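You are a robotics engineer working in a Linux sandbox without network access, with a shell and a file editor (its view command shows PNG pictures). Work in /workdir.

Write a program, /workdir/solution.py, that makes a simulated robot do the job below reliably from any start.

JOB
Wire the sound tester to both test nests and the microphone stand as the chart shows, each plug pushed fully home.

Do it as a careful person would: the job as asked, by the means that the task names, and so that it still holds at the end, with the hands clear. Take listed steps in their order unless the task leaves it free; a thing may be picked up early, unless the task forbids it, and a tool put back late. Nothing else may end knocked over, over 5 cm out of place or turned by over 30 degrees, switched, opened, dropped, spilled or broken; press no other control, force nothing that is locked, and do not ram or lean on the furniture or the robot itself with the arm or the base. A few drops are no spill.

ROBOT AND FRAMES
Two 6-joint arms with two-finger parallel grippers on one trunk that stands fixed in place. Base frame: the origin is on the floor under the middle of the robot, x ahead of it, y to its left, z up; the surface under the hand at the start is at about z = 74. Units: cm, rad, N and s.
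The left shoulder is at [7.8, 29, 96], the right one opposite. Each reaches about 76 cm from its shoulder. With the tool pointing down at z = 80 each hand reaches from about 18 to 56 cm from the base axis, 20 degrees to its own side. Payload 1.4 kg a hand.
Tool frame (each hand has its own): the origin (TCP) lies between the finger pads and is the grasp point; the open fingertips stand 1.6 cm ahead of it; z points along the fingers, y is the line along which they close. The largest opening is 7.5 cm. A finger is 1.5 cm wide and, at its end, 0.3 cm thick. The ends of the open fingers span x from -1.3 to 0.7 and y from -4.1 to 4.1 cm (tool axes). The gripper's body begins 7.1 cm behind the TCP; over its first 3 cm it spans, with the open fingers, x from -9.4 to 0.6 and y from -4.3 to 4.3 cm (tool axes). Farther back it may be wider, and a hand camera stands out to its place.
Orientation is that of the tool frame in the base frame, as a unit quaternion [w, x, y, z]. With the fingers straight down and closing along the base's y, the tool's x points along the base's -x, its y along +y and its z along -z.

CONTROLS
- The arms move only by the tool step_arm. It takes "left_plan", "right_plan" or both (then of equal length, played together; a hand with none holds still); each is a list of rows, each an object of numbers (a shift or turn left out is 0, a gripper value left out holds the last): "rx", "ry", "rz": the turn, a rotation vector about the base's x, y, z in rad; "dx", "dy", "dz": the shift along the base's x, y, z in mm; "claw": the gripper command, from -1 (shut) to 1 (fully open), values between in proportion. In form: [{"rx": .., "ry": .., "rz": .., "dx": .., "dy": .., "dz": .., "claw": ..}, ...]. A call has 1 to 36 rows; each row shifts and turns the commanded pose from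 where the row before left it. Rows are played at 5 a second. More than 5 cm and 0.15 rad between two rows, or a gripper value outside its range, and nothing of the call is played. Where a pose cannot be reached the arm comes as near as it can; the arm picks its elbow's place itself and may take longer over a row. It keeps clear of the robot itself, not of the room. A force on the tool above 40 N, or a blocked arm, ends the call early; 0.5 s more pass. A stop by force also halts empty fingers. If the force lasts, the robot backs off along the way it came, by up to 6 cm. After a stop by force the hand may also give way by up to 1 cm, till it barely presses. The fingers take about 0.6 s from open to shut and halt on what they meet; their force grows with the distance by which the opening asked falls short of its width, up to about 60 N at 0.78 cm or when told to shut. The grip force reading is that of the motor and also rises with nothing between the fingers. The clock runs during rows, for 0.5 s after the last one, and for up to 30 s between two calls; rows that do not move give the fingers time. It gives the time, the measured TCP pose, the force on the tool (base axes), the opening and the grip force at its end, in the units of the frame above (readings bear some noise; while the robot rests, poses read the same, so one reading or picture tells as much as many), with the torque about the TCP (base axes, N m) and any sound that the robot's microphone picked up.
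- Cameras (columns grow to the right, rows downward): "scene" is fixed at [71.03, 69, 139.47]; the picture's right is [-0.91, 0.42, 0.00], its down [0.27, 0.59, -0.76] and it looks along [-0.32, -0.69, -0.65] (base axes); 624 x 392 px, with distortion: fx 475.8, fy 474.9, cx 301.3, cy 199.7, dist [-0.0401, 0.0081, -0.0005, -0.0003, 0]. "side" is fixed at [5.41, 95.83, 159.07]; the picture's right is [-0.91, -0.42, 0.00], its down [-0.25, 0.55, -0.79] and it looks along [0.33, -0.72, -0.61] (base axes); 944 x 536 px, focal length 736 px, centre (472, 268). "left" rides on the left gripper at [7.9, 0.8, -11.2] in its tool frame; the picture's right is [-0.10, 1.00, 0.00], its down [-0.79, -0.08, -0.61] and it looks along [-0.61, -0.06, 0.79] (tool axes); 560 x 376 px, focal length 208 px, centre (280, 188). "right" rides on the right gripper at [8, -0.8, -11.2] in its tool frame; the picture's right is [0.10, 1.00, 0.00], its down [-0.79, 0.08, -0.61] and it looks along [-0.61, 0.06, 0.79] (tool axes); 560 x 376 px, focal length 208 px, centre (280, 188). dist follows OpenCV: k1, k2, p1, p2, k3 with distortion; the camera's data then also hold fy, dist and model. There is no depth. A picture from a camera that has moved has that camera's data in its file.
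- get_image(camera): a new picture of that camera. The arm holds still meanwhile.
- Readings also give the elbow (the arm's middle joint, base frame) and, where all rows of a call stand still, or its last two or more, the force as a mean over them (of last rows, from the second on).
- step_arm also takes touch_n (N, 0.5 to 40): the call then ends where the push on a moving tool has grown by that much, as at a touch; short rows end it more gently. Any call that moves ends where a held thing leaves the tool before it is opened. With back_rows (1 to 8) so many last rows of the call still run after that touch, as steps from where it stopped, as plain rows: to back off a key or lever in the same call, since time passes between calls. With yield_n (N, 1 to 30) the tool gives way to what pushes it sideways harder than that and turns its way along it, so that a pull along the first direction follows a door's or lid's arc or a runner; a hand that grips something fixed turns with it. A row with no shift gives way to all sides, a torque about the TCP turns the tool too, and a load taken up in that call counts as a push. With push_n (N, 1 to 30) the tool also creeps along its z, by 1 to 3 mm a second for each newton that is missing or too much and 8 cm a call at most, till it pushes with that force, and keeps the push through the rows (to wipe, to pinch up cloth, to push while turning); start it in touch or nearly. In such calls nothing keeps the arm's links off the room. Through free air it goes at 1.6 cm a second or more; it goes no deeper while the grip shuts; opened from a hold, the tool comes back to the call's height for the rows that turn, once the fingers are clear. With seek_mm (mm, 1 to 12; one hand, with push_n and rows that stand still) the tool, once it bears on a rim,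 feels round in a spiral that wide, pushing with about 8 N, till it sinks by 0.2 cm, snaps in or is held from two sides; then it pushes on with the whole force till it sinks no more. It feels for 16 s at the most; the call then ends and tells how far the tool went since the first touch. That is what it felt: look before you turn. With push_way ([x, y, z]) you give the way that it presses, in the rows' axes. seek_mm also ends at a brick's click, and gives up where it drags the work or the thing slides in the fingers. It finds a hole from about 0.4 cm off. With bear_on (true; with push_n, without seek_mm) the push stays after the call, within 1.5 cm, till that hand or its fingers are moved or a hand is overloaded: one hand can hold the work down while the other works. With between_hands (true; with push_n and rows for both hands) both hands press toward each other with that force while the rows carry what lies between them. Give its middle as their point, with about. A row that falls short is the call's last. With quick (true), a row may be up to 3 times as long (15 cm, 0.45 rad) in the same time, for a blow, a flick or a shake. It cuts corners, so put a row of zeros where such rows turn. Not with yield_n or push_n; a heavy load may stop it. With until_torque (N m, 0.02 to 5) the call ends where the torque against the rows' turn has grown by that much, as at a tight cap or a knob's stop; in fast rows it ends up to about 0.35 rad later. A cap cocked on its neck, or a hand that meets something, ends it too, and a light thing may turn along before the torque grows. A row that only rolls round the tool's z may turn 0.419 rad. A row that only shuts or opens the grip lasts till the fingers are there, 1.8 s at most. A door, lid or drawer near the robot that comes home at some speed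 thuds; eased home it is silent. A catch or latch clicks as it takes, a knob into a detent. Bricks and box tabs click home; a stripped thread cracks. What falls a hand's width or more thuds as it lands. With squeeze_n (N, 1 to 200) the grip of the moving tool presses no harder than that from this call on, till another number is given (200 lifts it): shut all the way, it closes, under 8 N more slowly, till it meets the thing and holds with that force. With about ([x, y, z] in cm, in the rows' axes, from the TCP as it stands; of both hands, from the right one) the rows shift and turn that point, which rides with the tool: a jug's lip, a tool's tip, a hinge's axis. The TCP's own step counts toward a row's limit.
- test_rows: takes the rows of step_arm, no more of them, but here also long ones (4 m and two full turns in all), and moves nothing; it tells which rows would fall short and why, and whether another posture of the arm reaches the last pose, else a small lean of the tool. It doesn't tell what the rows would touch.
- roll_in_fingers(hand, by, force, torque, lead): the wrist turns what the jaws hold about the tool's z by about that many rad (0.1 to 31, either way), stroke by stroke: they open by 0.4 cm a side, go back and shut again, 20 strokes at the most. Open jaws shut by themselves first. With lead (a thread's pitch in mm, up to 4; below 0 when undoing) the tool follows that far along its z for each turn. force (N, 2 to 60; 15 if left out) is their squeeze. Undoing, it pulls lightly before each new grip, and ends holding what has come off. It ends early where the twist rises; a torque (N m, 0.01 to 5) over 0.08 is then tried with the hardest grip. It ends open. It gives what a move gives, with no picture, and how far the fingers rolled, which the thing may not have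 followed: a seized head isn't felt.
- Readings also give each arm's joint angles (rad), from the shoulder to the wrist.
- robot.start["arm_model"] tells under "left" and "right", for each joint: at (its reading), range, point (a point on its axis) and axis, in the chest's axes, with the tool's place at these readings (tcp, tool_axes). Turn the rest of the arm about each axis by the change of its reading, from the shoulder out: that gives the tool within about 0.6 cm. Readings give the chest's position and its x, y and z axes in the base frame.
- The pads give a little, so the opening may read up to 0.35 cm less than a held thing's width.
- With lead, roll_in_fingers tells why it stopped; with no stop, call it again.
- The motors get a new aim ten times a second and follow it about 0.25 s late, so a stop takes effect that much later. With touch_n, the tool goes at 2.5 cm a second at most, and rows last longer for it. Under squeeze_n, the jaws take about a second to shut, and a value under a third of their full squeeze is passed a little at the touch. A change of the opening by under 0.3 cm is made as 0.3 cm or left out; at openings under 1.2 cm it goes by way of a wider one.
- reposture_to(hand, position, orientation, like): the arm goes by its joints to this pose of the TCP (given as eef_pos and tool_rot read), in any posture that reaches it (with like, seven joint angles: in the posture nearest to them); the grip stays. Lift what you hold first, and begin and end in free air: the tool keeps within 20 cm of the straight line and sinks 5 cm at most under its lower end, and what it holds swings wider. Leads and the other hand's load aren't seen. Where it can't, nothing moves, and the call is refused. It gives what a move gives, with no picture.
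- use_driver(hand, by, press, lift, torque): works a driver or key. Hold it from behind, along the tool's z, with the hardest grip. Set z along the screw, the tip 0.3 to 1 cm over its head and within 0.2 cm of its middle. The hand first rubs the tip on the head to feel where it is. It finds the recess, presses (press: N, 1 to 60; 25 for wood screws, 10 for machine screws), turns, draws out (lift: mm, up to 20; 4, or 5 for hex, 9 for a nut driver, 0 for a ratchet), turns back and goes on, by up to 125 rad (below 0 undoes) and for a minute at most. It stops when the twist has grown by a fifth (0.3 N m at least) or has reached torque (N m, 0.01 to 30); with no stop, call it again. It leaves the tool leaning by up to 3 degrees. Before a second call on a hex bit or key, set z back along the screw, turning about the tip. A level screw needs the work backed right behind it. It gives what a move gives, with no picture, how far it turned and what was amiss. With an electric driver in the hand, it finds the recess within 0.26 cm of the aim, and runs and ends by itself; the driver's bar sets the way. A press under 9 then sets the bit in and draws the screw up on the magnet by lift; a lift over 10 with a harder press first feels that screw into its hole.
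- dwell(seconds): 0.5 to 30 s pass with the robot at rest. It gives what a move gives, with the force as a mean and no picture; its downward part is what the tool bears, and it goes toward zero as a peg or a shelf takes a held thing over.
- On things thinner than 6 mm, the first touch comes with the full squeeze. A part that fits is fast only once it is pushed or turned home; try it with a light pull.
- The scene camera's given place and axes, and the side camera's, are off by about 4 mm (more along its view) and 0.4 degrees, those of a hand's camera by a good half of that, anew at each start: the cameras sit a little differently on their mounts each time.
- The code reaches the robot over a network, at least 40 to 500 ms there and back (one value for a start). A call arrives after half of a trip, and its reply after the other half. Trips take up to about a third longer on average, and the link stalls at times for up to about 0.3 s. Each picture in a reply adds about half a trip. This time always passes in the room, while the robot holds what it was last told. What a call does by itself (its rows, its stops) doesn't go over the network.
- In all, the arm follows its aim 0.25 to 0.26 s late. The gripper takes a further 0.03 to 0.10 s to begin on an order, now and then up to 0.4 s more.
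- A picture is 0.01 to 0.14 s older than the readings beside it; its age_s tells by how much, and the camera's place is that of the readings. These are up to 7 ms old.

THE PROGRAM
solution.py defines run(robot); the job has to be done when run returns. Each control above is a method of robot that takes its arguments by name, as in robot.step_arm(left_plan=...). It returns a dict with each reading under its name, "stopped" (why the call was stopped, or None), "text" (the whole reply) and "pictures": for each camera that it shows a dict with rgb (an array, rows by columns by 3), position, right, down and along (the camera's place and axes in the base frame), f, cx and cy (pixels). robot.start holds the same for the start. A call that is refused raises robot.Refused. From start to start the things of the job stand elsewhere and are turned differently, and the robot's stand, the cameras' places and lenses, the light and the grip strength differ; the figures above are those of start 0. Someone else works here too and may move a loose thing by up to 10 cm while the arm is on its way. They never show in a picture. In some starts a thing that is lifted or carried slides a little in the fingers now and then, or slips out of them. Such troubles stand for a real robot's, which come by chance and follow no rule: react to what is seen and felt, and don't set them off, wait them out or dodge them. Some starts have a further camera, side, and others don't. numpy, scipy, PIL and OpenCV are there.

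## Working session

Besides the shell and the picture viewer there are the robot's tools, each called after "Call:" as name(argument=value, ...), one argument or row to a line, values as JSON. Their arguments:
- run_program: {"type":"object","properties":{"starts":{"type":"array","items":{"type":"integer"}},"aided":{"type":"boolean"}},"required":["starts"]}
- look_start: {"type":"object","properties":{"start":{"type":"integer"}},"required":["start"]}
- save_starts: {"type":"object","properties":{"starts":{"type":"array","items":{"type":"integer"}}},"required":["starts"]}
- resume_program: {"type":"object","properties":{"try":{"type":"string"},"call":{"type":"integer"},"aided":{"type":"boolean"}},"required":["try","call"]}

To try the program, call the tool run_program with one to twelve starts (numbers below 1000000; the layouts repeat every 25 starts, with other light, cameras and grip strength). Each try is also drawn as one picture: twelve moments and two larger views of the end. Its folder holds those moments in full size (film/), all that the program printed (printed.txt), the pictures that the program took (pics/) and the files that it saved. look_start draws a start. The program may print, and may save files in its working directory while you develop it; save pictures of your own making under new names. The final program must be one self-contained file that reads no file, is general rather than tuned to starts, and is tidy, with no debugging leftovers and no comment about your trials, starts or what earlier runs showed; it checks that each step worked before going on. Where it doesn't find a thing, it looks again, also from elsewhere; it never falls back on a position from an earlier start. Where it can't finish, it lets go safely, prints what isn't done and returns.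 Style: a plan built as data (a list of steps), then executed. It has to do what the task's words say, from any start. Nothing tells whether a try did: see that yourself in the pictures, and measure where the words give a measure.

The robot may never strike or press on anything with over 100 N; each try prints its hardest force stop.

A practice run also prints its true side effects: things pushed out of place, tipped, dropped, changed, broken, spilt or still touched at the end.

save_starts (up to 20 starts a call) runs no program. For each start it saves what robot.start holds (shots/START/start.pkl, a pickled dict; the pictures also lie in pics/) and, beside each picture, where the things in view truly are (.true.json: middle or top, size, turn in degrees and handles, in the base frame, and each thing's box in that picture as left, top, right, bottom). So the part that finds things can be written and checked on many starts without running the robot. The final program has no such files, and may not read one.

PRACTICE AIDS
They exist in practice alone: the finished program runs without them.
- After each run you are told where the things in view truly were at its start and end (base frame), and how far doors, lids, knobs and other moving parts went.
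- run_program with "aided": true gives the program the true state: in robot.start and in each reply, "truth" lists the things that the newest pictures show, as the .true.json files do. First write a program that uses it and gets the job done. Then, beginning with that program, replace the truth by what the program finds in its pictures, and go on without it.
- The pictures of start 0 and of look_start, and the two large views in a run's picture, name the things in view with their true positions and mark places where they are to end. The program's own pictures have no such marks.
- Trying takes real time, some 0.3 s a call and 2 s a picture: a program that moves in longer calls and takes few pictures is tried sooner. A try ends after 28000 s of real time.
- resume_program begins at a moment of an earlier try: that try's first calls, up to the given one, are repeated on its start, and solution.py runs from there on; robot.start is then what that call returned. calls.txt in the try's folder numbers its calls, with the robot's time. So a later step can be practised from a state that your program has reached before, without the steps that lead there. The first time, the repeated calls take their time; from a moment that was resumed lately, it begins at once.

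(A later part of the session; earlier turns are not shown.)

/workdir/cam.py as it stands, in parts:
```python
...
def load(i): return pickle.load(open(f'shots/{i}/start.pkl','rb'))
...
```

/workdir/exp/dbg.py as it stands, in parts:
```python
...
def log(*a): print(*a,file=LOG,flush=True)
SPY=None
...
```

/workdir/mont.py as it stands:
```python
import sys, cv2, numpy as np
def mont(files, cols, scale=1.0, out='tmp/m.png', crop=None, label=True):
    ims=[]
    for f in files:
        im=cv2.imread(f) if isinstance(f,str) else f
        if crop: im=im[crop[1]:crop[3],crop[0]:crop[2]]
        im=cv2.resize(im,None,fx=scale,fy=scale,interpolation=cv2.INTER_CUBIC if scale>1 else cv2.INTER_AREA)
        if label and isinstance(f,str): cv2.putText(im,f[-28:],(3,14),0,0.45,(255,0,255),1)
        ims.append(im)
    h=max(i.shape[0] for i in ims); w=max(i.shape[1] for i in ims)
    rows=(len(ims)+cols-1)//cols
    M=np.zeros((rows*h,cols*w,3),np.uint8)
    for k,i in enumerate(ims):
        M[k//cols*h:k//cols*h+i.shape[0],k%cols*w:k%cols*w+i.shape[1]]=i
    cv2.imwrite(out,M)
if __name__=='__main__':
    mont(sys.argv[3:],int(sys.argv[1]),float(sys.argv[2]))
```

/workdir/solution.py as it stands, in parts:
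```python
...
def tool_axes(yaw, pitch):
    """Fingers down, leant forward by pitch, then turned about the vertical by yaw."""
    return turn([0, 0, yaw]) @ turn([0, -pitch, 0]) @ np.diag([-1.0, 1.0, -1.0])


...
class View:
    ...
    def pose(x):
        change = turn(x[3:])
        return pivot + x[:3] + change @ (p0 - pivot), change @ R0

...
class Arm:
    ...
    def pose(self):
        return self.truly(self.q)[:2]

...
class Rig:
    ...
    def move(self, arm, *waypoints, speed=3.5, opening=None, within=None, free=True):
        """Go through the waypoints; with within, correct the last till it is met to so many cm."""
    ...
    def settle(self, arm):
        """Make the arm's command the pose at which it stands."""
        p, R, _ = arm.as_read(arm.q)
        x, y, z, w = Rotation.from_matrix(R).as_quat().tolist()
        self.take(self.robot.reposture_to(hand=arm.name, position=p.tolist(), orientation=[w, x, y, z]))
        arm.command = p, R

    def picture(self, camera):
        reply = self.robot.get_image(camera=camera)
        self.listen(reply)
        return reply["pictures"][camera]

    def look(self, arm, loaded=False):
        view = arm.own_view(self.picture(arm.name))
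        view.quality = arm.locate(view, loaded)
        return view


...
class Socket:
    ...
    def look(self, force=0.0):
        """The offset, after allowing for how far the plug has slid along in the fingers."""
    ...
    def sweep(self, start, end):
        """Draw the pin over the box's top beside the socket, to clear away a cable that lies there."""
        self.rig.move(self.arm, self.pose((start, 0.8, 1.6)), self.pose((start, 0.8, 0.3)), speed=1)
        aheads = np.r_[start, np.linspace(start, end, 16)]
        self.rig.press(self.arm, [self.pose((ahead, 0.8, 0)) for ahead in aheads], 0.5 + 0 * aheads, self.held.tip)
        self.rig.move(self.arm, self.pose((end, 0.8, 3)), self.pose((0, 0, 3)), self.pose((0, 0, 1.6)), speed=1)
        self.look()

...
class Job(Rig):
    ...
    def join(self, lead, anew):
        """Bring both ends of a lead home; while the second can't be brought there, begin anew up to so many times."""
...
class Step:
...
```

View /workdir/tmp/m.png

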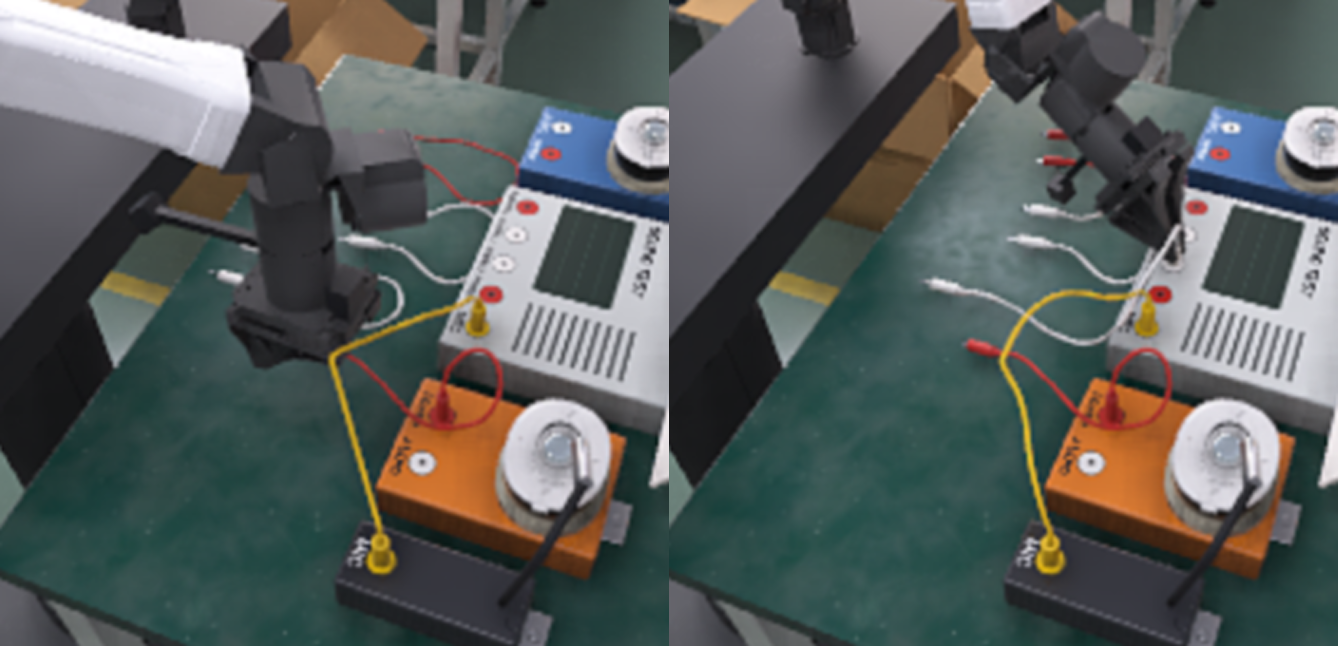

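```bash
cd /workdir && cat res.py; echo ------; cat dev.py; echo ------; cat mk.sh; echo ------; cat exp/dbg.py; ls exp
```

```text
"res.py run start pic [tries]: build solution.py to resume at the advance whose log block has #pic; prints the call"
import sys,re,os,pickle
run,st,pic=sys.argv[1:4]; d='runs/%s_start%s'%(run,st); B=open(d+'/out.txt').read().split('== ')
i=[k for k,b in enumerate(B) if re.search(r'(roll|relocate).*#%s '%pic,b) or k and re.search(r'survey.*#%s '%pic,B[k-1])][0]
seated=[]
for b in B[1:i]:
    name=b.split('\n')[0].split(' t=')[0]
    if 'snapped True' in b: seated.append(name)
    if name.startswith('unplug') and 'pop' in b: seated.remove(name[7:])
n,last,line=re.findall(r'survey (\d+) .*? #(\d+) (.*)',B[i-1])[-1]
loose=[[None if p=='-' else tuple(map(float,re.match(r'\((.*)\)',p).group(1).split(','))) for p in l.split()[1:]] for l in line.split('|')]
T=open('exp/sweep.py').read(); a=T.index("        for lead in job.leads[:3]"); b=T.index("        for arm in job.arms: job.settle")
socket=B[i].split(' t=')[0]
T=T[:a]+'''        loose=%r
        for lead in job.leads:
            lead.seated=[s for s in %r if s in lead.sockets]
            lead.loose=[p and Plug(lead.colour,np.array([p[0],p[1],.6]),-heading(np.radians(p[2])),.9) for p in loose.pop(0)] if len(lead.seated)<2 else []
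'''%(loose,seated)+T[b:]
T=T.replace("partial(job.join, job.leads[3], False)","partial(job.join, [l for l in job.leads if %r in l.sockets][0], 2)"%socket)
if len(sys.argv)>4: T=T.replace("        for arm in job.arms: job.settle","        %s\n        for arm in job.arms: job.settle"%sys.argv[4])
os.system('./mk.sh d'); open('solution.py','a').write(T); print(d,'call',int(last)-1,socket,seated,loose)
------
import glob, pickle, json, numpy as np
np.set_printoptions(precision=2,suppress=True,linewidth=220)
log=lambda *a:None
for _f in sorted(glob.glob('/workdir/src/*.py')): exec(compile(open(_f).read(),_f,'exec'))
from mont import mont
from cam import load, truth
def origin(i):
    t=[x for x in truth(i) if 'speaker' in x['name']][0]['centre']
    return np.array([t[0]-10.8,t[1]-22 if t[1]>5 else t[1]+22,74.])
def draw(view,s=2,extra=None):
    im=cv2.resize(view.rgb[...,::-1].astype(np.uint8),None,fx=s,fy=s,interpolation=cv2.INTER_CUBIC)
    im[cv2.resize(view.free,None,fx=s,fy=s)<.5]//=2
    e=visible_edges(view)
    for P,col in (((e[0] if e else None),(255,0,255)),(extra,(0,255,0))):
        if P is not None:
            for u in view.project(P): cv2.circle(im,tuple(np.round(((u+.5)*s-.5)*8).astype(int).tolist()),7,col,-1,cv2.LINE_AA,3)
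    return im
------
#!/bin/bash
# mk.sh [d]  -> solution.py (d: with the logging lines)
cd /workdir
if [ -n "$1" ]; then cat src/*.py exp/dbg.py > solution.py; else cat src/*.py | grep -v '#D$' > solution.py; fi
python3 -m py_compile solution.py && wc -l solution.py
------


import pickle, time
np.set_printoptions(precision=2,suppress=True,linewidth=220)
LOG=open('out.txt','w')
def log(*a): print(*a,file=LOG,flush=True)
SPY=None
def things(r):
    t=r.get('truth',[]); return t['things'] if isinstance(t,dict) else t
class Spy:
    def __init__(s,robot):
        s.r=robot; s.start=robot.start; s.Refused=robot.Refused; s.n=0; s.truth=things(robot.start); s.time=0; s.last=robot.start; s.keep=[]; s.calls=[]; s.misses=[]; s.margins=[]
        sp=[x for x in s.truth if 'speaker' in x['name']]
        s.o=np.array([sp[0]['centre'][0]-10.8,sp[0]['centre'][1]-22 if sp[0]['centre'][1]>5 else sp[0]['centre'][1]+22,74.]) if sp else None
    def __getattr__(s,k):
        def f(**kw):
            r=getattr(s.r,k)(**kw); s.n+=1
            if r.get('stopped'): log('STOP',s.n,r['stopped'][:110])
            s.calls.append((s.n,k,kw,{a:b for a,b in r.items() if a not in ('pictures','truth','text')}))
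            if s.n%20==0: pickle.dump(s.calls,open('calls.pkl','wb'))
            for l in r['text'].split('\n'):
                if 'stops so far' in l: continue
                if not l.startswith(('left','right','chest','time')) and k!='get_image': log('     TEXT',s.n,l[:200])
                elif 'heard' in l: log('     TEXT',s.n,k,l[:200])
            if k=='get_image': s.truth=things(r); s.pic=s.n
            else: s.last=r; s.time=r['time']
            return r
        return f
def spy(robot):
    global SPY
    SPY=Spy(robot); look=Rig.look
    def spied(self,arm,loaded=False):
        v=SPY.view=look(self,arm,loaded); SPY.keep.append(dict(n=SPY.n,arm=arm.name,p=v.p,R=v.R,q=v.quality,opening=arm.opening,mount=arm.mount,pose=arm.pose,truth=SPY.truth,o=SPY.o,errors=arm.errors,joints=arm.q))
        if len(SPY.keep)%10==0: pickle.dump(SPY.keep,open('keep.pkl','wb'))
        return v
    Rig.look=spied
    return SPY
def true_near(colour,point):
    T=[dict(x,c=np.array(x['centre'])-SPY.o) for x in SPY.truth if x['name']==colour+' plug'] if SPY.o is not None else []
    return min(T,key=lambda x:np.linalg.norm(x['c']-point),default=None)
def centre(p): return p.at((PIN_LENGTH[p.colour]-4)/2)
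def check_plug(p):
    yaw=np.degrees(np.arctan2(-p.way[1],-p.way[0])); t=true_near(p.colour,centre(p))
    s='#%d %s(%.1f,%.1f,%d)%.2f'%(SPY.pic,p.colour[0],*p.nose[:2],yaw,p.score)
    if t: s+=' err %s %d tilt %d'%(centre(p)-t['c'],(yaw-t['yaw']-90+90)%180-90,t['tilt'])+' est %.1f'%(90-np.degrees(p.dip))
    return s
def check_leads(job):
    return '#%d '%SPY.pic+' | '.join(l.colour[0]+' '+' '.join('-' if p is None else '(%.0f,%.0f,%d)%.1f'%(*p.nose[:2],np.degrees(np.arctan2(-p.way[1],-p.way[0])),p.score) for p in l.loose) for l in job.leads if l.loose)
def check_held(ins,view):
    p,R=ins.arm.pose_in(view); est=ins.held.moved(p,R); t=true_near(est.colour,centre(est))
    s='#%d sh %.2f e%.0f op %.2f rd %s F %s rot %s'%(SPY.pic,ins.shift,ins.corners[-1].max(),ins.arm.opening,ins.offset(),(ins.axes@SPY.last[ins.arm.name+'_force']).round(),(ins.axes@np.degrees(turn_between(ins.R,R))).round(1))
    if t: s+=' | true-est %s tilt %d'%(ins.axes@(t['c']-centre(est)),t['tilt'])
    return s
def in_hand(job,arm,held,name,edge=None,gap=0):
    v=SPY.view; p,R=arm.pose_in(v); t=true_near(held.colour,centre(held.moved(p,R))); true=held
    if t:
        flat=unit(np.cross(UP,R[:,1])); flat*=np.sign(flat@R[:,0]); a=np.radians(t['tilt'])
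        way=R.T@(np.sin(a)*flat-np.cos(a)*UP)
        if name=='after': way=held.way
        way=unit(way*[1,0,1]); c=R.T@(t['c']-p); c[1]=0
        true=Plug(held.colour,c-way*(PIN_LENGTH[held.colour]-4)/2,way)
    log('     %s #%d q%.2f %s beta %.1f (%.1f) mid %s (%s) op %.2f'%(name,SPY.pic,v.quality,held.colour[0],-np.degrees(true.dip),-np.degrees(held.dip),true.middle[::2],held.middle[::2],arm.opening),*(['edge',(R.T@(edge-p))[::2],'F',(R.T@SPY.last[arm.name+'_force']).round(),'gap %.2f'%gap] if edge is not None else []))
def finish(job):
    pickle.dump(SPY.misses,open('misses.pkl','wb'))
    pickle.dump(SPY.calls,open('calls.pkl','wb'))
    pickle.dump(SPY.keep,open('keep.pkl','wb')); job.picture('scene')
    log('END t=%.0f'%SPY.time,[(l.sockets,len(l.seated)) for l in job.leads if l.loose])
    if SPY.o is not None: log(*['%s%s t%d'%(x['name'][0],np.array(x['centre'])-SPY.o,x['tilt']) for x in SPY.truth if 'plug' in x['name']])
arm.py
dbg.py
e1.py
e2.py
e3.py
e4.py
e5.py
e6.py
e7.py
lib.py
lib2.py
sweep.py
```

```bash
cd /workdir && cat src/10_base.py; cat src/55_grips.py; grep -c "holds the hand back" runs/0[23]*/printed.txt | grep -v ':0'
```

```text
"""Wires the sound tester to both test nests and the microphone stand.

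The hand cameras find the station and the plugs, and the station's known build shows where each hand truly is. A plug
is picked off the bench, tilted in the fingers on a box's edge, set into its socket and pushed till it snaps in.
"""
import itertools
import re
from dataclasses import dataclass, replace
from functools import partial

import cv2
import numpy as np
from scipy import ndimage
from scipy.spatial.transform import Rotation

HANDS = ("left", "right")
UP = np.array([0.0, 0.0, 1.0])


class Setback(Exception):
    """A step didn't work and has to be tried afresh."""


class Stopped(Setback):
    """A move ended before its last row."""


def turn(vector):
    return cv2.Rodrigues(np.asarray(vector, float))[0]


def turn_between(start, end):
    return Rotation.from_matrix(end @ start.T).as_rotvec()


def unit(v):
    return v / np.maximum(np.linalg.norm(v, axis=-1, keepdims=True), 1e-9)


def wrap(angle):
    return (angle + np.pi) % (2 * np.pi) - np.pi


def heading(angle):
    return np.array([np.cos(angle), np.sin(angle), 0.0])


def tool_axes(yaw, pitch):
    """Fingers down, leant forward by pitch, then turned about the vertical by yaw."""
    return turn([0, 0, yaw]) @ turn([0, -pitch, 0]) @ np.diag([-1.0, 1.0, -1.0])




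# ---------------------------------------------------------------- grips


@dataclass(frozen=True)
class Grip:
    """A way to take a lying plug from above."""
    pitch: float
    pin_ahead: bool = False

    def pose(self, plug):
        """The tool's pose with the fingers on both sides of the plug, their tips level with its underside."""
        x, y, _ = plug.way if self.pin_ahead else -plug.way
        R = tool_axes(np.arctan2(y, x), self.pitch)
        p = plug.middle - 1.1 * R[:, 2]
        p[2] = plug.middle[2] - PLUG_RADIUS[plug.colour] - (FINGER[:2] @ R[2]).min() + 0.1
        return p, R

    def fits(self, arm, plug, seated, margin=0.05):
        """Whether the arm can take a plug so, clear of its trunk, the station and the plugs in the seated sockets."""
        p, R = self.pose(plug)
        bulk = arm.bulk(p, R, OPEN)
        ground = ground_height(bulk, 0.6 + 5 * margin, seated)
        return ((self.pitch <= 0 or p[0] > -16) and (bulk[:, 2] > ground + 0.5)[ground > plug.middle[2]].all()
                and arm.reaches((p, R), margin) and arm.reaches((p + 6 * UP, R), 0.01))


GRIPS = [Grip(pitch, pin_ahead) for pin_ahead in (False, True) for pitch in (0.0, -0.3, 0.3, 0.6, 0.9)]


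def in_fingers(plug, p, R):
    """A plug in the frame of the tool that has closed on it at this pose."""
    plug = plug.moved(-R.T @ p, R.T)
    way = unit(plug.way * [1, 0, 1])
    return replace(plug, nose=plug.middle * [1, 0, 1] + way * BODY_LENGTH / 2, way=way)


def free_spots(views, lead, plug):
    """Poses on the bench to which a plug can be taken, the best first: clear, and with the cable straight behind."""
    anchor = socket_place(lead.seated[0]) if lead.seated else plug.at(-14)
    spots, costs = [], []
    for x, y, yaw in itertools.product(np.arange(-26, -13, 1.5), np.arange(-38, 31, 2.0), np.arange(-6, 7) / 4):
        spot = Plug(plug.colour, np.array([x, y, PLUG_RADIUS[plug.colour]]), -heading(yaw), plug.score)
        distance = np.linalg.norm(spot.nose - plug.nose)
        if 3 < distance < 32 and lead.strain(spot) < 0.92:
            bend = wrap(np.arctan2(*(anchor - spot.middle)[1::-1]) - yaw)
            spots.append(spot)
            costs.append(0.1 * distance + 0.05 * abs(y - lead.place[1]) + 0.2 * abs(x + 21) + 0.5 * abs(yaw)
                         + 2 * max(abs(bend) - 0.15, 0) + 0.5 * np.linalg.norm(spot.way - plug.way)
                         + 15 * max(lead.strain(spot) - 0.62, 0))
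    areas = np.array([beside(spot, np.arange(-4, 2, 0.4), np.arange(-2.4, 2.5, 0.4)) for spot in spots])
    return [spots[i] for i in np.argsort(costs + 40 * clutter(views, areas).mean(1))]


def hoisting(arm, spot):
    """The poses through which a lead is hoisted till its far end dangles, on the way to a spot for the held end."""
    places = [np.array([x, spot.nose[1] - arm.side * 20, z]) for x, z in ((-10, 34), (-13, 42), (-16, 50), (-22, 38))]
    return [(place, tool_axes(arm.bearing(place), place[2] / 38)) for place in places]


def far_end(arm, spot):
    """About where the dangling end of a hoisted lead comes to lie as the held end is laid on a spot."""
    return Plug(spot.colour, spot.nose + [6, -arm.side * 22, 0], heading(-arm.side * np.pi / 2))


def stretching(arm, anchor):
    """The poses that take a held end low over the bench, in small steps, to beyond its reach from an anchor."""
    return [(anchor + 2 * UP - (CABLE_LENGTH + more) * heading(-arm.side), tool_axes(-0.3 * arm.side, 0))
            for more in range(-6, 12, 2)]


def clearing(views, lead, arm):
    """The spot at which an arm can lay down one end of a hoisted lead with the most room for the rest."""
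    def cost(spot):
        area = spot.nose + np.mgrid[-3:12:0.3, -25:5:0.3, :1].reshape(3, -1).T * [1, arm.side, 1]
        return (not Grip(0).fits(arm, spot, ()), sum(not arm.reaches(pose) for pose in hoisting(arm, spot)),
                clutter(views, area).mean() + 0.002 * abs(area[:, 1].mean() - lead.place[1]))

    return min((Plug(lead.colour, np.array([-24, y, PLUG_RADIUS[lead.colour]]), heading(np.pi - arm.side * 0.8), 1.0)
                for y in range(-34, 30, 2)), key=cost)


@dataclass
class Fetch:
    """A way to take up an end of a lead."""
    end: int
    arm: Arm
    grip: Grip
    place: np.ndarray
    onward: bool  # to the socket; else it is laid down elsewhere, for another grip or the other arm
runs/023_start214/printed.txt:18
runs/023_start216/printed.txt:2
runs/024_start214/printed.txt:1
runs/025_start214/printed.txt:1
runs/026_start320/printed.txt:2
runs/027_start305/printed.txt:1
runs/030_start402/printed.txt:1
runs/030_start406/printed.txt:5
runs/031_start513/printed.txt:2
runs/031_start520/printed.txt:5
runs/031_start538/printed.txt:8
runs/032_start526/printed.txt:3
runs/032_start542/printed.txt:2
runs/034_start416/printed.txt:16
```

```bash
cd /workdir && cat exp/sweep.py; for r in 023_start214 031_start538 031_start520 032_start542 026_start320 031_start513; do echo == $r; grep -n -B4 "SETBACK something holds" runs/$r/out.txt | head -8 | cut -c1-140; done
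```

```text
import json
MODEL=json.loads('{"left": {"at": [0.46286, 0.15272, 0.0, 1.51146, 1.47812, 1.5619, 0.4592], "range": [[-2.58309, 3.01942], [-1.53589, 2.05949], [0.0, 0.0], [0.03491, 3.05433], [-1.53589, 1.53589], [0.03491, 3.10669], [-2.05949, 2.05949]], "point": [[6.0, 30.0, -4.09], [7.79, 29.1, 0.0], [7.79, 29.1, 0.0], [11.38, 27.31, 26.09], [33.71, 16.17, 29.78], [37.24, 14.41, 22.38], [33.69, 16.14, 18.85]], "axis": [[0.0, 0.0, -1.0], [0.4466, 0.8947, 0.0], [0.0, 0.0, 0.0], [0.4466, 0.8947, 0.0], [0.4466, 0.8947, 0.0], [0.8947, -0.4466, -0.0007], [0.0046, 0.0077, 1.0]], "slides": [false, false, false, false, false, false, false], "tcp": [29.23, 16.06, 5.77], "tool_axes": [[-1.0, 0.0037, 0.0045], [0.0037, 1.0, -0.0077], [-0.0046, -0.0077, -1.0]]}, "right": {"at": [0.7765, 0.30229, 0.0, 1.36467, 1.46695, 1.55928, 0.76428], "range": [[-2.58309, 3.01942], [-1.53589, 2.05949], [0.0, 0.0], [0.03491, 3.05433], [-1.53589, 1.53589], [0.03491, 3.10669], [-2.05949, 2.05949]], "point": [[6.0, -30.0, -4.09], [7.42, -28.6, 0.0], [7.42, -28.6, 0.0], [13.03, -23.09, 25.2], [30.84, -5.59, 28.82], [33.7, -2.79, 21.45], [30.87, -5.51, 17.89]], "axis": [[0.0, 0.0, 1.0], [-0.7008, 0.7134, 0.0], [0.0, 0.0, 0.0], [-0.7008, 0.7134, 0.0], [-0.7008, 0.7134, 0.0], [-0.7133, -0.7008, -0.0077], [-0.0026, 0.0136, -0.9999]], "slides": [false, false, false, false, false, false, false], "tcp": [26.44, -5.38, 4.8], "tool_axes": [[-0.9999, -0.0123, 0.0024], [-0.0123, 0.9998, 0.0136], [-0.0026, 0.0136, -0.9999]]}}')
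def make_plan(job):
    def state():
        for lead in job.leads[:3]:
            lead.seated, lead.loose = list(lead.sockets), []
        w=lambda x,y,a: Plug('white',np.array([x,y,.6]),-heading(np.radians(a)),.9)
        lead = job.leads[3]
        lead.seated, lead.loose = ['tester AUDIO 2'], [w(-16,-14,25)]
        job.leads[4].loose=[w(-20,7,-30),w(-13,1,132)]
        lead.failures['nest 2 AUDIO'] = 1
        for arm in job.arms: job.settle(arm)
        return True
    return [Step("find the tester", partial(job.locate_station), vital=True), Step("state", state),
        *[Step(f"calibrate the {arm.name} arm", partial(job.calibrate, arm)) for arm in job.arms],
        Step("j", partial(job.join, job.leads[3], False)), Step("c", job.check_sockets)]
spy0=spy
def spy(robot):
    s=spy0(robot); log(list(robot.start))
    st=dict(robot.start); st.update(robot.dwell(seconds=.5)); st.setdefault('arm_model',MODEL); st['pictures']={}
    for c in ('left','right','scene'):
        r=robot.get_image(camera=c); st['pictures'].update(r['pictures'])
    s.n=4; s.start=st; sp=[x for x in things(r) if 'speaker' in x['name']]
    s.o=np.array([sp[0]['centre'][0]-10.8,sp[0]['centre'][1]-22 if sp[0]['centre'][1]>5 else sp[0]['centre'][1]+22,74.])
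    return s
== 023_start214
312-     pressed #700 q0.74 r beta 22.1 (12.2) mid [-0.15  1.02] ([-0.18  0.85]) op 1.15 edge [-2.04  1.1 ] F [  4.   3. -16.] gap 0.79
313-     before #704 q0.72 r beta 22.9 (12.2) mid [-0.1   1.04] ([-0.18  0.85]) op 1.08 edge [-1.76  3.34] F [ 3.  2. -2.] gap 9.00
314-     pressed #710 q0.74 r beta 26.5 (21.3) mid [-0.17  1.03] ([-0.18  0.85]) op 1.15 edge [-1.97  0.55] F [  3.   3. -11.] gap 0.37
315-     pressed #712 q0.72 r beta 27.7 (22.7) mid [-0.14  1.05] ([-0.18  0.85]) op 1.15 edge [-1.97  0.48] F [  4.   4. -14.] gap 0.33
316:   SETBACK something holds the hand back
--
415-     pressed #1125 q0.70 r beta -76.7 (14.9) mid [-1.6   0.39] ([0.01 0.91]) op 1.17 edge [-2.26  0.64] F [  1.  -1. -13.] gap 0.65
416-     before #1129 q0.70 r beta -80.0 (14.9) mid [-1.58  0.34] ([0.01 0.91]) op 1.08 edge [-1.81  3.24] F [ 2.  3. -1.] gap 9.00
== 031_start538
163-   TEXT hoist [-24.   20.    0.6]
164-  survey 2 [np.float64(0.88), np.float64(0.78)] #373 w (-23,19,-92)0.9 (-20,10,-78)0.9 | w (-18,-3,78)1.0 (-18,8,-61)0.9
165-  margins [99.   0.6 99. ]
166-== tester AUDIO 2 t=687 crowd [0.01 0.1 ]
167:   SETBACK something holds the hand back
--
189-      push 15 [-0.14 -0.07 -1.82] [-4.  1. 15.]
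190-      push 18 [-0.19 -0.04 -1.86] [-9. -0. 20.]
== 031_start520
353-      push -15 [ 0.15 -0.27 -0.89] [ -7.  -1. -11.]
354-      push -18 [ 0.2  -0.31 -0.68] [ -7.   0. -16.]
355-     TEXT 810 heard: pop
356-      push -21 [ 5.97  3.2  11.12] [-5. -6. -4.]
357:   SETBACK something holds the hand back
== 032_start542
== 026_start320
== 031_start513
159-   TEXT hoist [-24.   20.    0.6]
160-  survey 1 [np.float64(0.86)] #360 w (-24,21,-73)0.8 (-17,-3,87)0.9 | w (-20,10,-78)0.9 (-18,8,-63)0.7
161-  margins [99.  0. 99.]
162-== tester AUDIO 2 t=648 crowd [0.   0.42]
163:   SETBACK something holds the hand back
164-  survey 3 [np.float64(0.87), np.float64(0.82), np.float64(0.85)] #371 w (-24,20,-72)0.9 (-17,-3,87)1.0 | w (-20,10,-78)0.9 (-18,7,-61)0
165-== tester AUDIO 2 t=665 crowd [0.   0.32]
166:   SETBACK something holds the hand back
```

Call:
save_starts(
  starts=[416],
)

```text
shots/416: start.pkl, pics/000_scene.true.json, pics/000_right.true.json, pics/000_left.true.json, pics/000_side.true.json
```

```bash
cd /workdir && python - <<'E'
import pickle,json,numpy as np
s=pickle.load(open('shots/416/start.pkl','rb'))
M=json.dumps(s['arm_model'],default=lambda a:np.asarray(a).tolist())
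T=open('exp/sweep.py').read()
tail=T[T.index('spy0=spy'):].replace("s.o=np.array([sp[0]","s.o=np.array([53.,16,74]) if 1 else np.array([sp[0]")
open('exp/hookbase.py','w').write("\nimport json\nMODEL=json.loads(%r)\n"%M+tail+'''
def setup(job):
    for arm in job.arms:
        arm.errors[6:9]=-SPY.o
    arm=job.arms[1]; log('q',job.look(arm).quality,arm.pose[0])
    return arm
def show(job,name):
    arm=job.arms[1]
    for c in ('scene','right'): job.picture(c)
    p,R=arm.pose
    log(name,SPY.n,p,'z',R[:,2],'F',SPY.last['right_force'],'T',SPY.last['right_ft_torque'],arm.opening)
''')
open('exp/hook1.py','w').write('''
def make_plan(job):
    def go():
        arm=setup(job); show(job,'start')
        return True
    return [Step("x",go)]
''')
E
./mk.sh d; cat exp/hookbase.py exp/hook1.py >> solution.py
```

```text
1844 solution.py
```

Call:
resume_program(
  try="034_start416",
  call=191,
)

```text
start 416: the program ran to its end; ended at 345 s after 8 calls; force stops 1, the hardest at 40 N; side effects: power lead3 b is still touched; power lead3 is still touched; mic lead4 is still touched; picture: runs/036_start416/film.png
truly, at the start (base frame, cm): red lead middle [43.6, 33.9, 74.2]; red plug middle [32.7, 36.3, 74.6], turned -75.0 degrees; red plug middle [34.1, 31.3, 74.6], turned -75.0 degrees; white lead middle [45.4, 21.7, 74.3]; white plug middle [35.8, 22.7, 74.6], turned -82.0 degrees; white plug middle [36.5, 17.6, 74.6], turned -82.0 degrees; white lead middle [36.6, 10.1, 74.3]; white plug middle [25.5, 12.8, 74.6], turned -91.0 degrees; white plug middle [25.5, 7.7, 74.6], turned -91.0 degrees; red lead middle [39.4, -6.2, 74.3]; red plug middle [31.3, 0.8, 74.6], turned -117.0 degrees; red plug middle [29.0, -3.8, 74.6], turned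 -117.0 degrees; yellow lead middle [47.3, -12.9, 74.4]; yellow plug middle [40.9, -16.1, 74.7], turned -95.0 degrees; yellow plug middle [40.4, -21.2, 74.7], turned -95.0 degrees; test speaker middle [63.8, 38.0, 80.6], turned -90.0 degrees
truly, at the end (base frame, cm): red lead middle [43.6, 33.9, 74.2]; red plug middle [32.7, 36.3, 74.6], turned -75.0 degrees; red plug middle [34.1, 31.3, 74.6], turned -75.0 degrees; white lead middle [45.4, 21.7, 74.3]; white plug middle [35.8, 22.7, 74.6], turned -82.0 degrees; white plug middle [36.5, 17.6, 74.6], turned -82.0 degrees; white lead middle [36.6, 10.1, 74.3]; white plug middle [25.5, 12.8, 74.6], turned -91.0 degrees; white plug middle [25.5, 7.7, 74.6], turned -91.0 degrees; red lead middle [51.2, -2.1, 80.7]; red plug middle [37.2, 1.9, 74.9], turned 88.0 degrees; red plug middle [53.0, -3.4, 79.7], turned -64.0 degrees; yellow lead middle [52.7, -5.0, 88.6]; yellow plug middle [53.0, 7.0, 79.3], turned -87.0 degrees; yellow plug middle [53.0, -18.2, 78.7], turned -86.0 degrees; test speaker middle [63.8, -6.0, 80.6], turned -90.0 degrees
All leads are plugged in.
```

Call:
resume_program(
  try="034_start416",
  call=193,
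)

```text
start 416: the program ran to its end; ended at 349 s after 8 calls; force stops 0; side effects: mic lead4 is still touched; picture: runs/037_start416/film.png
truly, at the start (base frame, cm): red lead middle [43.6, 33.9, 74.2]; red plug middle [32.7, 36.3, 74.6], turned -75.0 degrees; red plug middle [34.1, 31.3, 74.6], turned -75.0 degrees; white lead middle [45.4, 21.7, 74.3]; white plug middle [35.8, 22.7, 74.6], turned -82.0 degrees; white plug middle [36.5, 17.6, 74.6], turned -82.0 degrees; white lead middle [36.6, 10.1, 74.3]; white plug middle [25.5, 12.8, 74.6], turned -91.0 degrees; white plug middle [25.5, 7.7, 74.6], turned -91.0 degrees; red lead middle [39.4, -6.2, 74.3]; red plug middle [31.3, 0.8, 74.6], turned -117.0 degrees; red plug middle [29.0, -3.8, 74.6], turned -117.0 degrees; yellow lead middle [47.3, -12.9, 74.4]; yellow plug middle [40.9, -16.1, 74.7], turned -95.0 degrees; yellow plug middle [40.4, -21.2, 74.7], turned -95.0 degrees; test speaker middle [63.8, 38.0, 80.6], turned -90.0 degrees
truly, at the end (base frame, cm): red lead middle [43.6, 33.9, 74.2]; red plug middle [32.7, 36.3, 74.6], turned -75.0 degrees; red plug middle [34.1, 31.3, 74.6], turned -75.0 degrees; white lead middle [45.4, 21.7, 74.3]; white plug middle [35.8, 22.7, 74.6], turned -82.0 degrees; white plug middle [36.5, 17.6, 74.6], turned -82.0 degrees; white lead middle [36.6, 10.1, 74.3]; white plug middle [25.5, 12.8, 74.6], turned -91.0 degrees; white plug middle [25.5, 7.7, 74.6], turned -91.0 degrees; red lead middle [51.4, -2.5, 80.7]; red plug middle [37.7, 1.8, 74.9], turned 86.0 degrees; red plug middle [53.0, -3.4, 79.7], turned -64.0 degrees; yellow lead middle [50.8, -5.9, 88.6]; yellow plug middle [53.0, 7.0, 79.3], turned -87.0 degrees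; yellow plug middle [53.0, -18.2, 78.7], turned -86.0 degrees; test speaker middle [63.8, -6.0, 80.6], turned -90.0 degrees
All leads are plugged in.
```

Call:
resume_program(
  try="034_start416",
  call=194,
)

```text
start 416: the program ran to its end; ended at 351 s after 8 calls; force stops 0; side effects: mic lead4 is still touched; picture: runs/038_start416/film.png
truly, at the start (base frame, cm): red lead middle [43.6, 33.9, 74.2]; red plug middle [32.7, 36.3, 74.6], turned -75.0 degrees; red plug middle [34.1, 31.3, 74.6], turned -75.0 degrees; white lead middle [45.4, 21.7, 74.3]; white plug middle [35.8, 22.7, 74.6], turned -82.0 degrees; white plug middle [36.5, 17.6, 74.6], turned -82.0 degrees; white lead middle [36.6, 10.1, 74.3]; white plug middle [25.5, 12.8, 74.6], turned -91.0 degrees; white plug middle [25.5, 7.7, 74.6], turned -91.0 degrees; red lead middle [39.4, -6.2, 74.3]; red plug middle [31.3, 0.8, 74.6], turned -117.0 degrees; red plug middle [29.0, -3.8, 74.6], turned -117.0 degrees; yellow lead middle [47.3, -12.9, 74.4]; yellow plug middle [40.9, -16.1, 74.7], turned -95.0 degrees; yellow plug middle [40.4, -21.2, 74.7], turned -95.0 degrees; test speaker middle [63.8, 38.0, 80.6], turned -90.0 degrees
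truly, at the end (base frame, cm): red lead middle [43.6, 33.9, 74.2]; red plug middle [32.7, 36.3, 74.6], turned -75.0 degrees; red plug middle [34.1, 31.3, 74.6], turned -75.0 degrees; white lead middle [45.4, 21.7, 74.3]; white plug middle [35.8, 22.7, 74.6], turned -82.0 degrees; white plug middle [36.5, 17.6, 74.6], turned -82.0 degrees; white lead middle [36.6, 10.1, 74.3]; white plug middle [25.5, 12.8, 74.6], turned -91.0 degrees; white plug middle [25.5, 7.7, 74.6], turned -91.0 degrees; red lead middle [51.4, -2.5, 80.7]; red plug middle [37.7, 1.8, 74.9], turned 86.0 degrees; red plug middle [53.0, -3.4, 79.7], turned -64.0 degrees; yellow lead middle [49.6, -7.1, 88.3]; yellow plug middle [53.0, 7.0, 79.3], turned -87.0 degrees; yellow plug middle [53.0, -18.2, 78.7], turned -85.0 degrees; test speaker middle [63.8, -6.0, 80.6], turned -90.0 degrees
All leads are plugged in.
```

```bash
cd /workdir && cp final_034.py solution.py; for r in 036 037 038; do grep -v '^\[' runs/${r}_start416/out.txt | cut -c1-200; ls runs/${r}_start416/pics | grep png | tr '\n' ' '; done; python - <<'E'
import cv2,glob,numpy as np
rows=[]
for r in ('036','037','038'):
    s=sorted(glob.glob(f'runs/{r}_start416/pics/*scene.png'))[-1]; h=sorted(glob.glob(f'runs/{r}_start416/pics/*right.png'))[-1]
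    a=cv2.imread(s)[130:380,130:400]; a=cv2.resize(a,None,fx=1.8,fy=1.8,interpolation=cv2.INTER_CUBIC)
    b=cv2.resize(cv2.imread(h),(a.shape[1],int(376*a.shape[1]/560)))
    rows.append(np.vstack([a,b]))
cv2.imwrite('tmp/m.png',np.hstack(rows))
E
```

```text
q 0.4953271028037383 [ -0.46 -19.61   6.22]
start 7 [ -0.46 -19.61   6.22] z [ 0.75  0.41 -0.51] F [-2.5, 0.0, 3.0] T [-0.04, 0.1, 0.02] 1.08
END t=0 [(('tester MIC', 'stand MIC'), 0), (('tester POWER 2', 'nest 2 POWER'), 0), (('tester AUDIO 2', 'nest 2 AUDIO'), 0), (('tester AUDIO 1', 'nest 1 AUDIO'), 0), (('tester POWER 1', 'nest 1 POWER'

230_left.png 231_right.png 232_scene.png 233_right.png 234_scene.png 235_right.png 236_scene.png q 0.49146757679180886 [ -4.81 -22.07   7.44]
start 7 [ -4.81 -22.07   7.44] z [ 0.74  0.4  -0.54] F [2.1, 2.5, -2.8] T [0.02, 0.08, 0.02] 2.37
END t=0 [(('tester MIC', 'stand MIC'), 0), (('tester POWER 2', 'nest 2 POWER'), 0), (('tester AUDIO 2', 'nest 2 AUDIO'), 0), (('tester AUDIO 1', 'nest 1 AUDIO'), 0), (('tester POWER 1', 'nest 1 POWER'

233_left.png 234_right.png 235_scene.png 236_right.png 237_scene.png 238_right.png 239_scene.png q 0.7855670103092783 [-13.92 -26.88  10.44]
start 7 [-13.92 -26.88  10.44] z [ 0.28  0.21 -0.94] F [8.4, 4.7, -23.3] T [-0.52, 2.8, 0.41] 2.39
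END t=0 [(('tester MIC', 'stand MIC'), 0), (('tester POWER 2', 'nest 2 POWER'), 0), (('tester AUDIO 2', 'nest 2 AUDIO'), 0), (('tester AUDIO 1', 'nest 1 AUDIO'), 0), (('tester POWER 1', 'nest 1 POWER'

234_left.png 235_right.png 236_scene.png 237_right.png 238_scene.png 239_right.png 240_scene.png 
```

View /workdir/tmp/m.png

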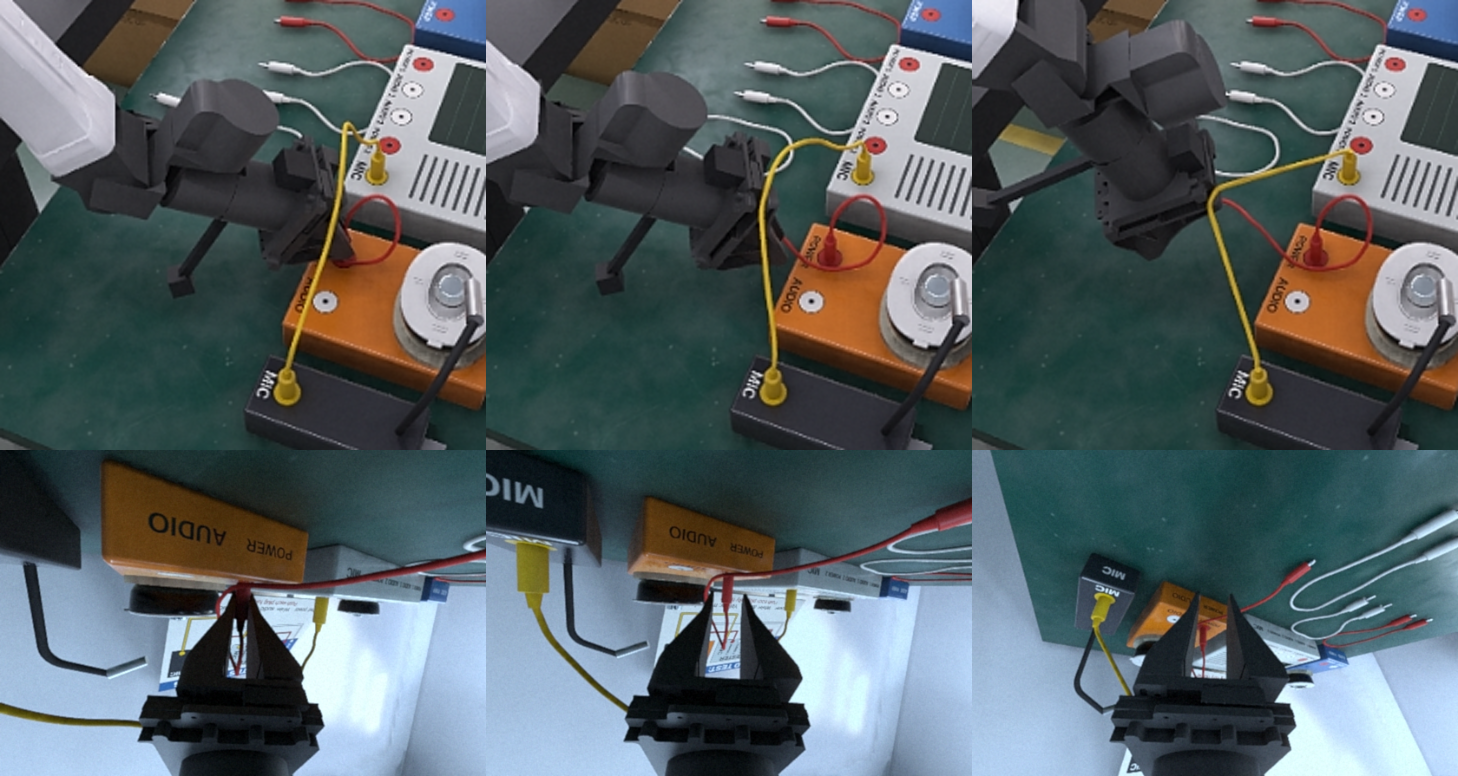

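```bash
cd /workdir && cat > exp/hook2.py <<'E'

def make_plan(job):
    def go():
        arm=setup(job); job.settle(arm); show(job,'start')
        y=arm.pose[0][1]
        for name,p,yaw,pitch in [('low',(-14,y,4.8),0,0),('b1',(-17,y,4.8),0,-.1),('b2',(-20,y,4.8),0,-.2),('b3',(-23,y,4.8),0,-.3),('b4',(-26,y,4.8),0,-.3),('b5',(-29,y,4.8),0,-.3),('u1',(-26,y,9),0,0),('u2',(-24,y,13),0,0),('u3',(-22,y,18),0,0)]:
            try: job.move(arm,(np.array(p,float),tool_axes(yaw,pitch)),speed=1.5,free=False)
            except Stopped as e: log('  ',e)
            show(job,name)
        return True
    return [Step("x",go)]
E
./mk.sh d; cat exp/hookbase.py exp/hook2.py >> solution.py
cat > hk.py <<'E'
import cv2,glob,sys,numpy as np
from mont import mont
d=sorted(glob.glob('runs/*_start%s'%(sys.argv[1] if len(sys.argv)>1 else 416)))[-1]
print(''.join(l[:170]+'\n'*(len(l)>170) for l in open(d+'/out.txt') if not l.startswith(('[','END'))))
mont([cv2.imread(s)[110:390,60:400] for s in sorted(glob.glob(d+'/pics/*scene.png'))[1:-1]][:12],4,1.0)
E
```

```text
1844 solution.py
```

Call:
resume_program(
  try="034_start416",
  call=194,
)

```text
start 416: the program ran to its end; ended at 372 s after 36 calls; force stops 0; side effects: none; picture: runs/039_start416/film.png
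truly, at the start (base frame, cm): red lead middle [43.6, 33.9, 74.2]; red plug middle [32.7, 36.3, 74.6], turned -75.0 degrees; red plug middle [34.1, 31.3, 74.6], turned -75.0 degrees; white lead middle [45.4, 21.7, 74.3]; white plug middle [35.8, 22.7, 74.6], turned -82.0 degrees; white plug middle [36.5, 17.6, 74.6], turned -82.0 degrees; white lead middle [36.6, 10.1, 74.3]; white plug middle [25.5, 12.8, 74.6], turned -91.0 degrees; white plug middle [25.5, 7.7, 74.6], turned -91.0 degrees; red lead middle [39.4, -6.2, 74.3]; red plug middle [31.3, 0.8, 74.6], turned -117.0 degrees; red plug middle [29.0, -3.8, 74.6], turned -117.0 degrees; yellow lead middle [47.3, -12.9, 74.4]; yellow plug middle [40.9, -16.1, 74.7], turned -95.0 degrees; yellow plug middle [40.4, -21.2, 74.7], turned -95.0 degrees; test speaker middle [63.8, 38.0, 80.6], turned -90.0 degrees
truly, at the end (base frame, cm): red lead middle [43.6, 33.9, 74.2]; red plug middle [32.7, 36.3, 74.6], turned -75.0 degrees; red plug middle [34.1, 31.3, 74.6], turned -75.0 degrees; white lead middle [45.4, 21.7, 74.3]; white plug middle [35.8, 22.7, 74.6], turned -82.0 degrees; white plug middle [36.5, 17.6, 74.6], turned -82.0 degrees; white lead middle [36.6, 10.1, 74.3]; white plug middle [25.5, 12.8, 74.6], turned -91.0 degrees; white plug middle [25.5, 7.7, 74.6], turned -91.0 degrees; red lead middle [51.4, -2.5, 80.7]; red plug middle [37.7, 1.8, 74.9], turned 86.0 degrees; red plug middle [53.0, -3.4, 79.7], turned -64.0 degrees; yellow lead middle [49.0, -5.5, 87.1]; yellow plug middle [53.0, 7.0, 79.3], turned -87.0 degrees; yellow plug middle [53.0, -18.2, 78.7], turned -85.0 degrees; test speaker middle [63.8, -6.0, 80.6], turned -90.0 degrees
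All leads are plugged in.
```

```bash
cd /workdir && cp final_034.py solution.py; python hk.py
```

```text
q 0.7855670103092783 [-13.92 -26.88  10.44]
start 8 [-14.25 -26.84   9.74] z [ 0.26  0.21 -0.94] F [5.8, 3.4, -6.6] T [-0.32, 1.26, 0.15] 2.39
low 11 [-14.16 -26.92   4.88] z [-0. -0. -1.] F [-4.2, -1.7, 1.1] T [0.01, 0.0, 0.03] 2.37
b1 14 [-17.24 -26.91   4.79] z [-0.11 -0.01 -0.99] F [3.1, 1.2, -0.6] T [-0.03, -0.08, 0.07] 2.37
b2 17 [-20.3  -26.99   4.61] z [-0.21 -0.01 -0.98] F [3.4, 2.1, -0.9] T [-0.02, -0.06, 0.09] 2.37
b3 20 [-23.43 -27.06   4.55] z [-0.31 -0.01 -0.95] F [2.3, 0.2, -0.9] T [0.01, -0.08, 0.05] 2.37
b4 23 [-26.26 -26.96   4.56] z [-0.3  -0.01 -0.95] F [2.9, 1.5, -1.7] T [-0.03, 0.04, 0.03] 2.37
b5 26 [-29.14 -26.93   4.44] z [-0.3  -0.01 -0.95] F [2.7, 1.3, -1.3] T [-0.07, -0.01, 0.04] 2.37
u1 29 [-26.07 -26.76   8.81] z [-0.  0. -1.] F [2.3, 0.6, -0.4] T [0.04, 0.05, 0.06] 2.37
u2 32 [-24.18 -27.09  12.8 ] z [-0.01 -0.01 -1.  ] F [0.2, 0.4, -1.5] T [0.03, -0.02, -0.02] 2.37
u3 35 [-22.3  -27.09  17.76] z [-0.01 -0.01 -1.  ] F [-3.0, -1.3, -1.2] T [-0.02, -0.01, -0.06] 2.37
```

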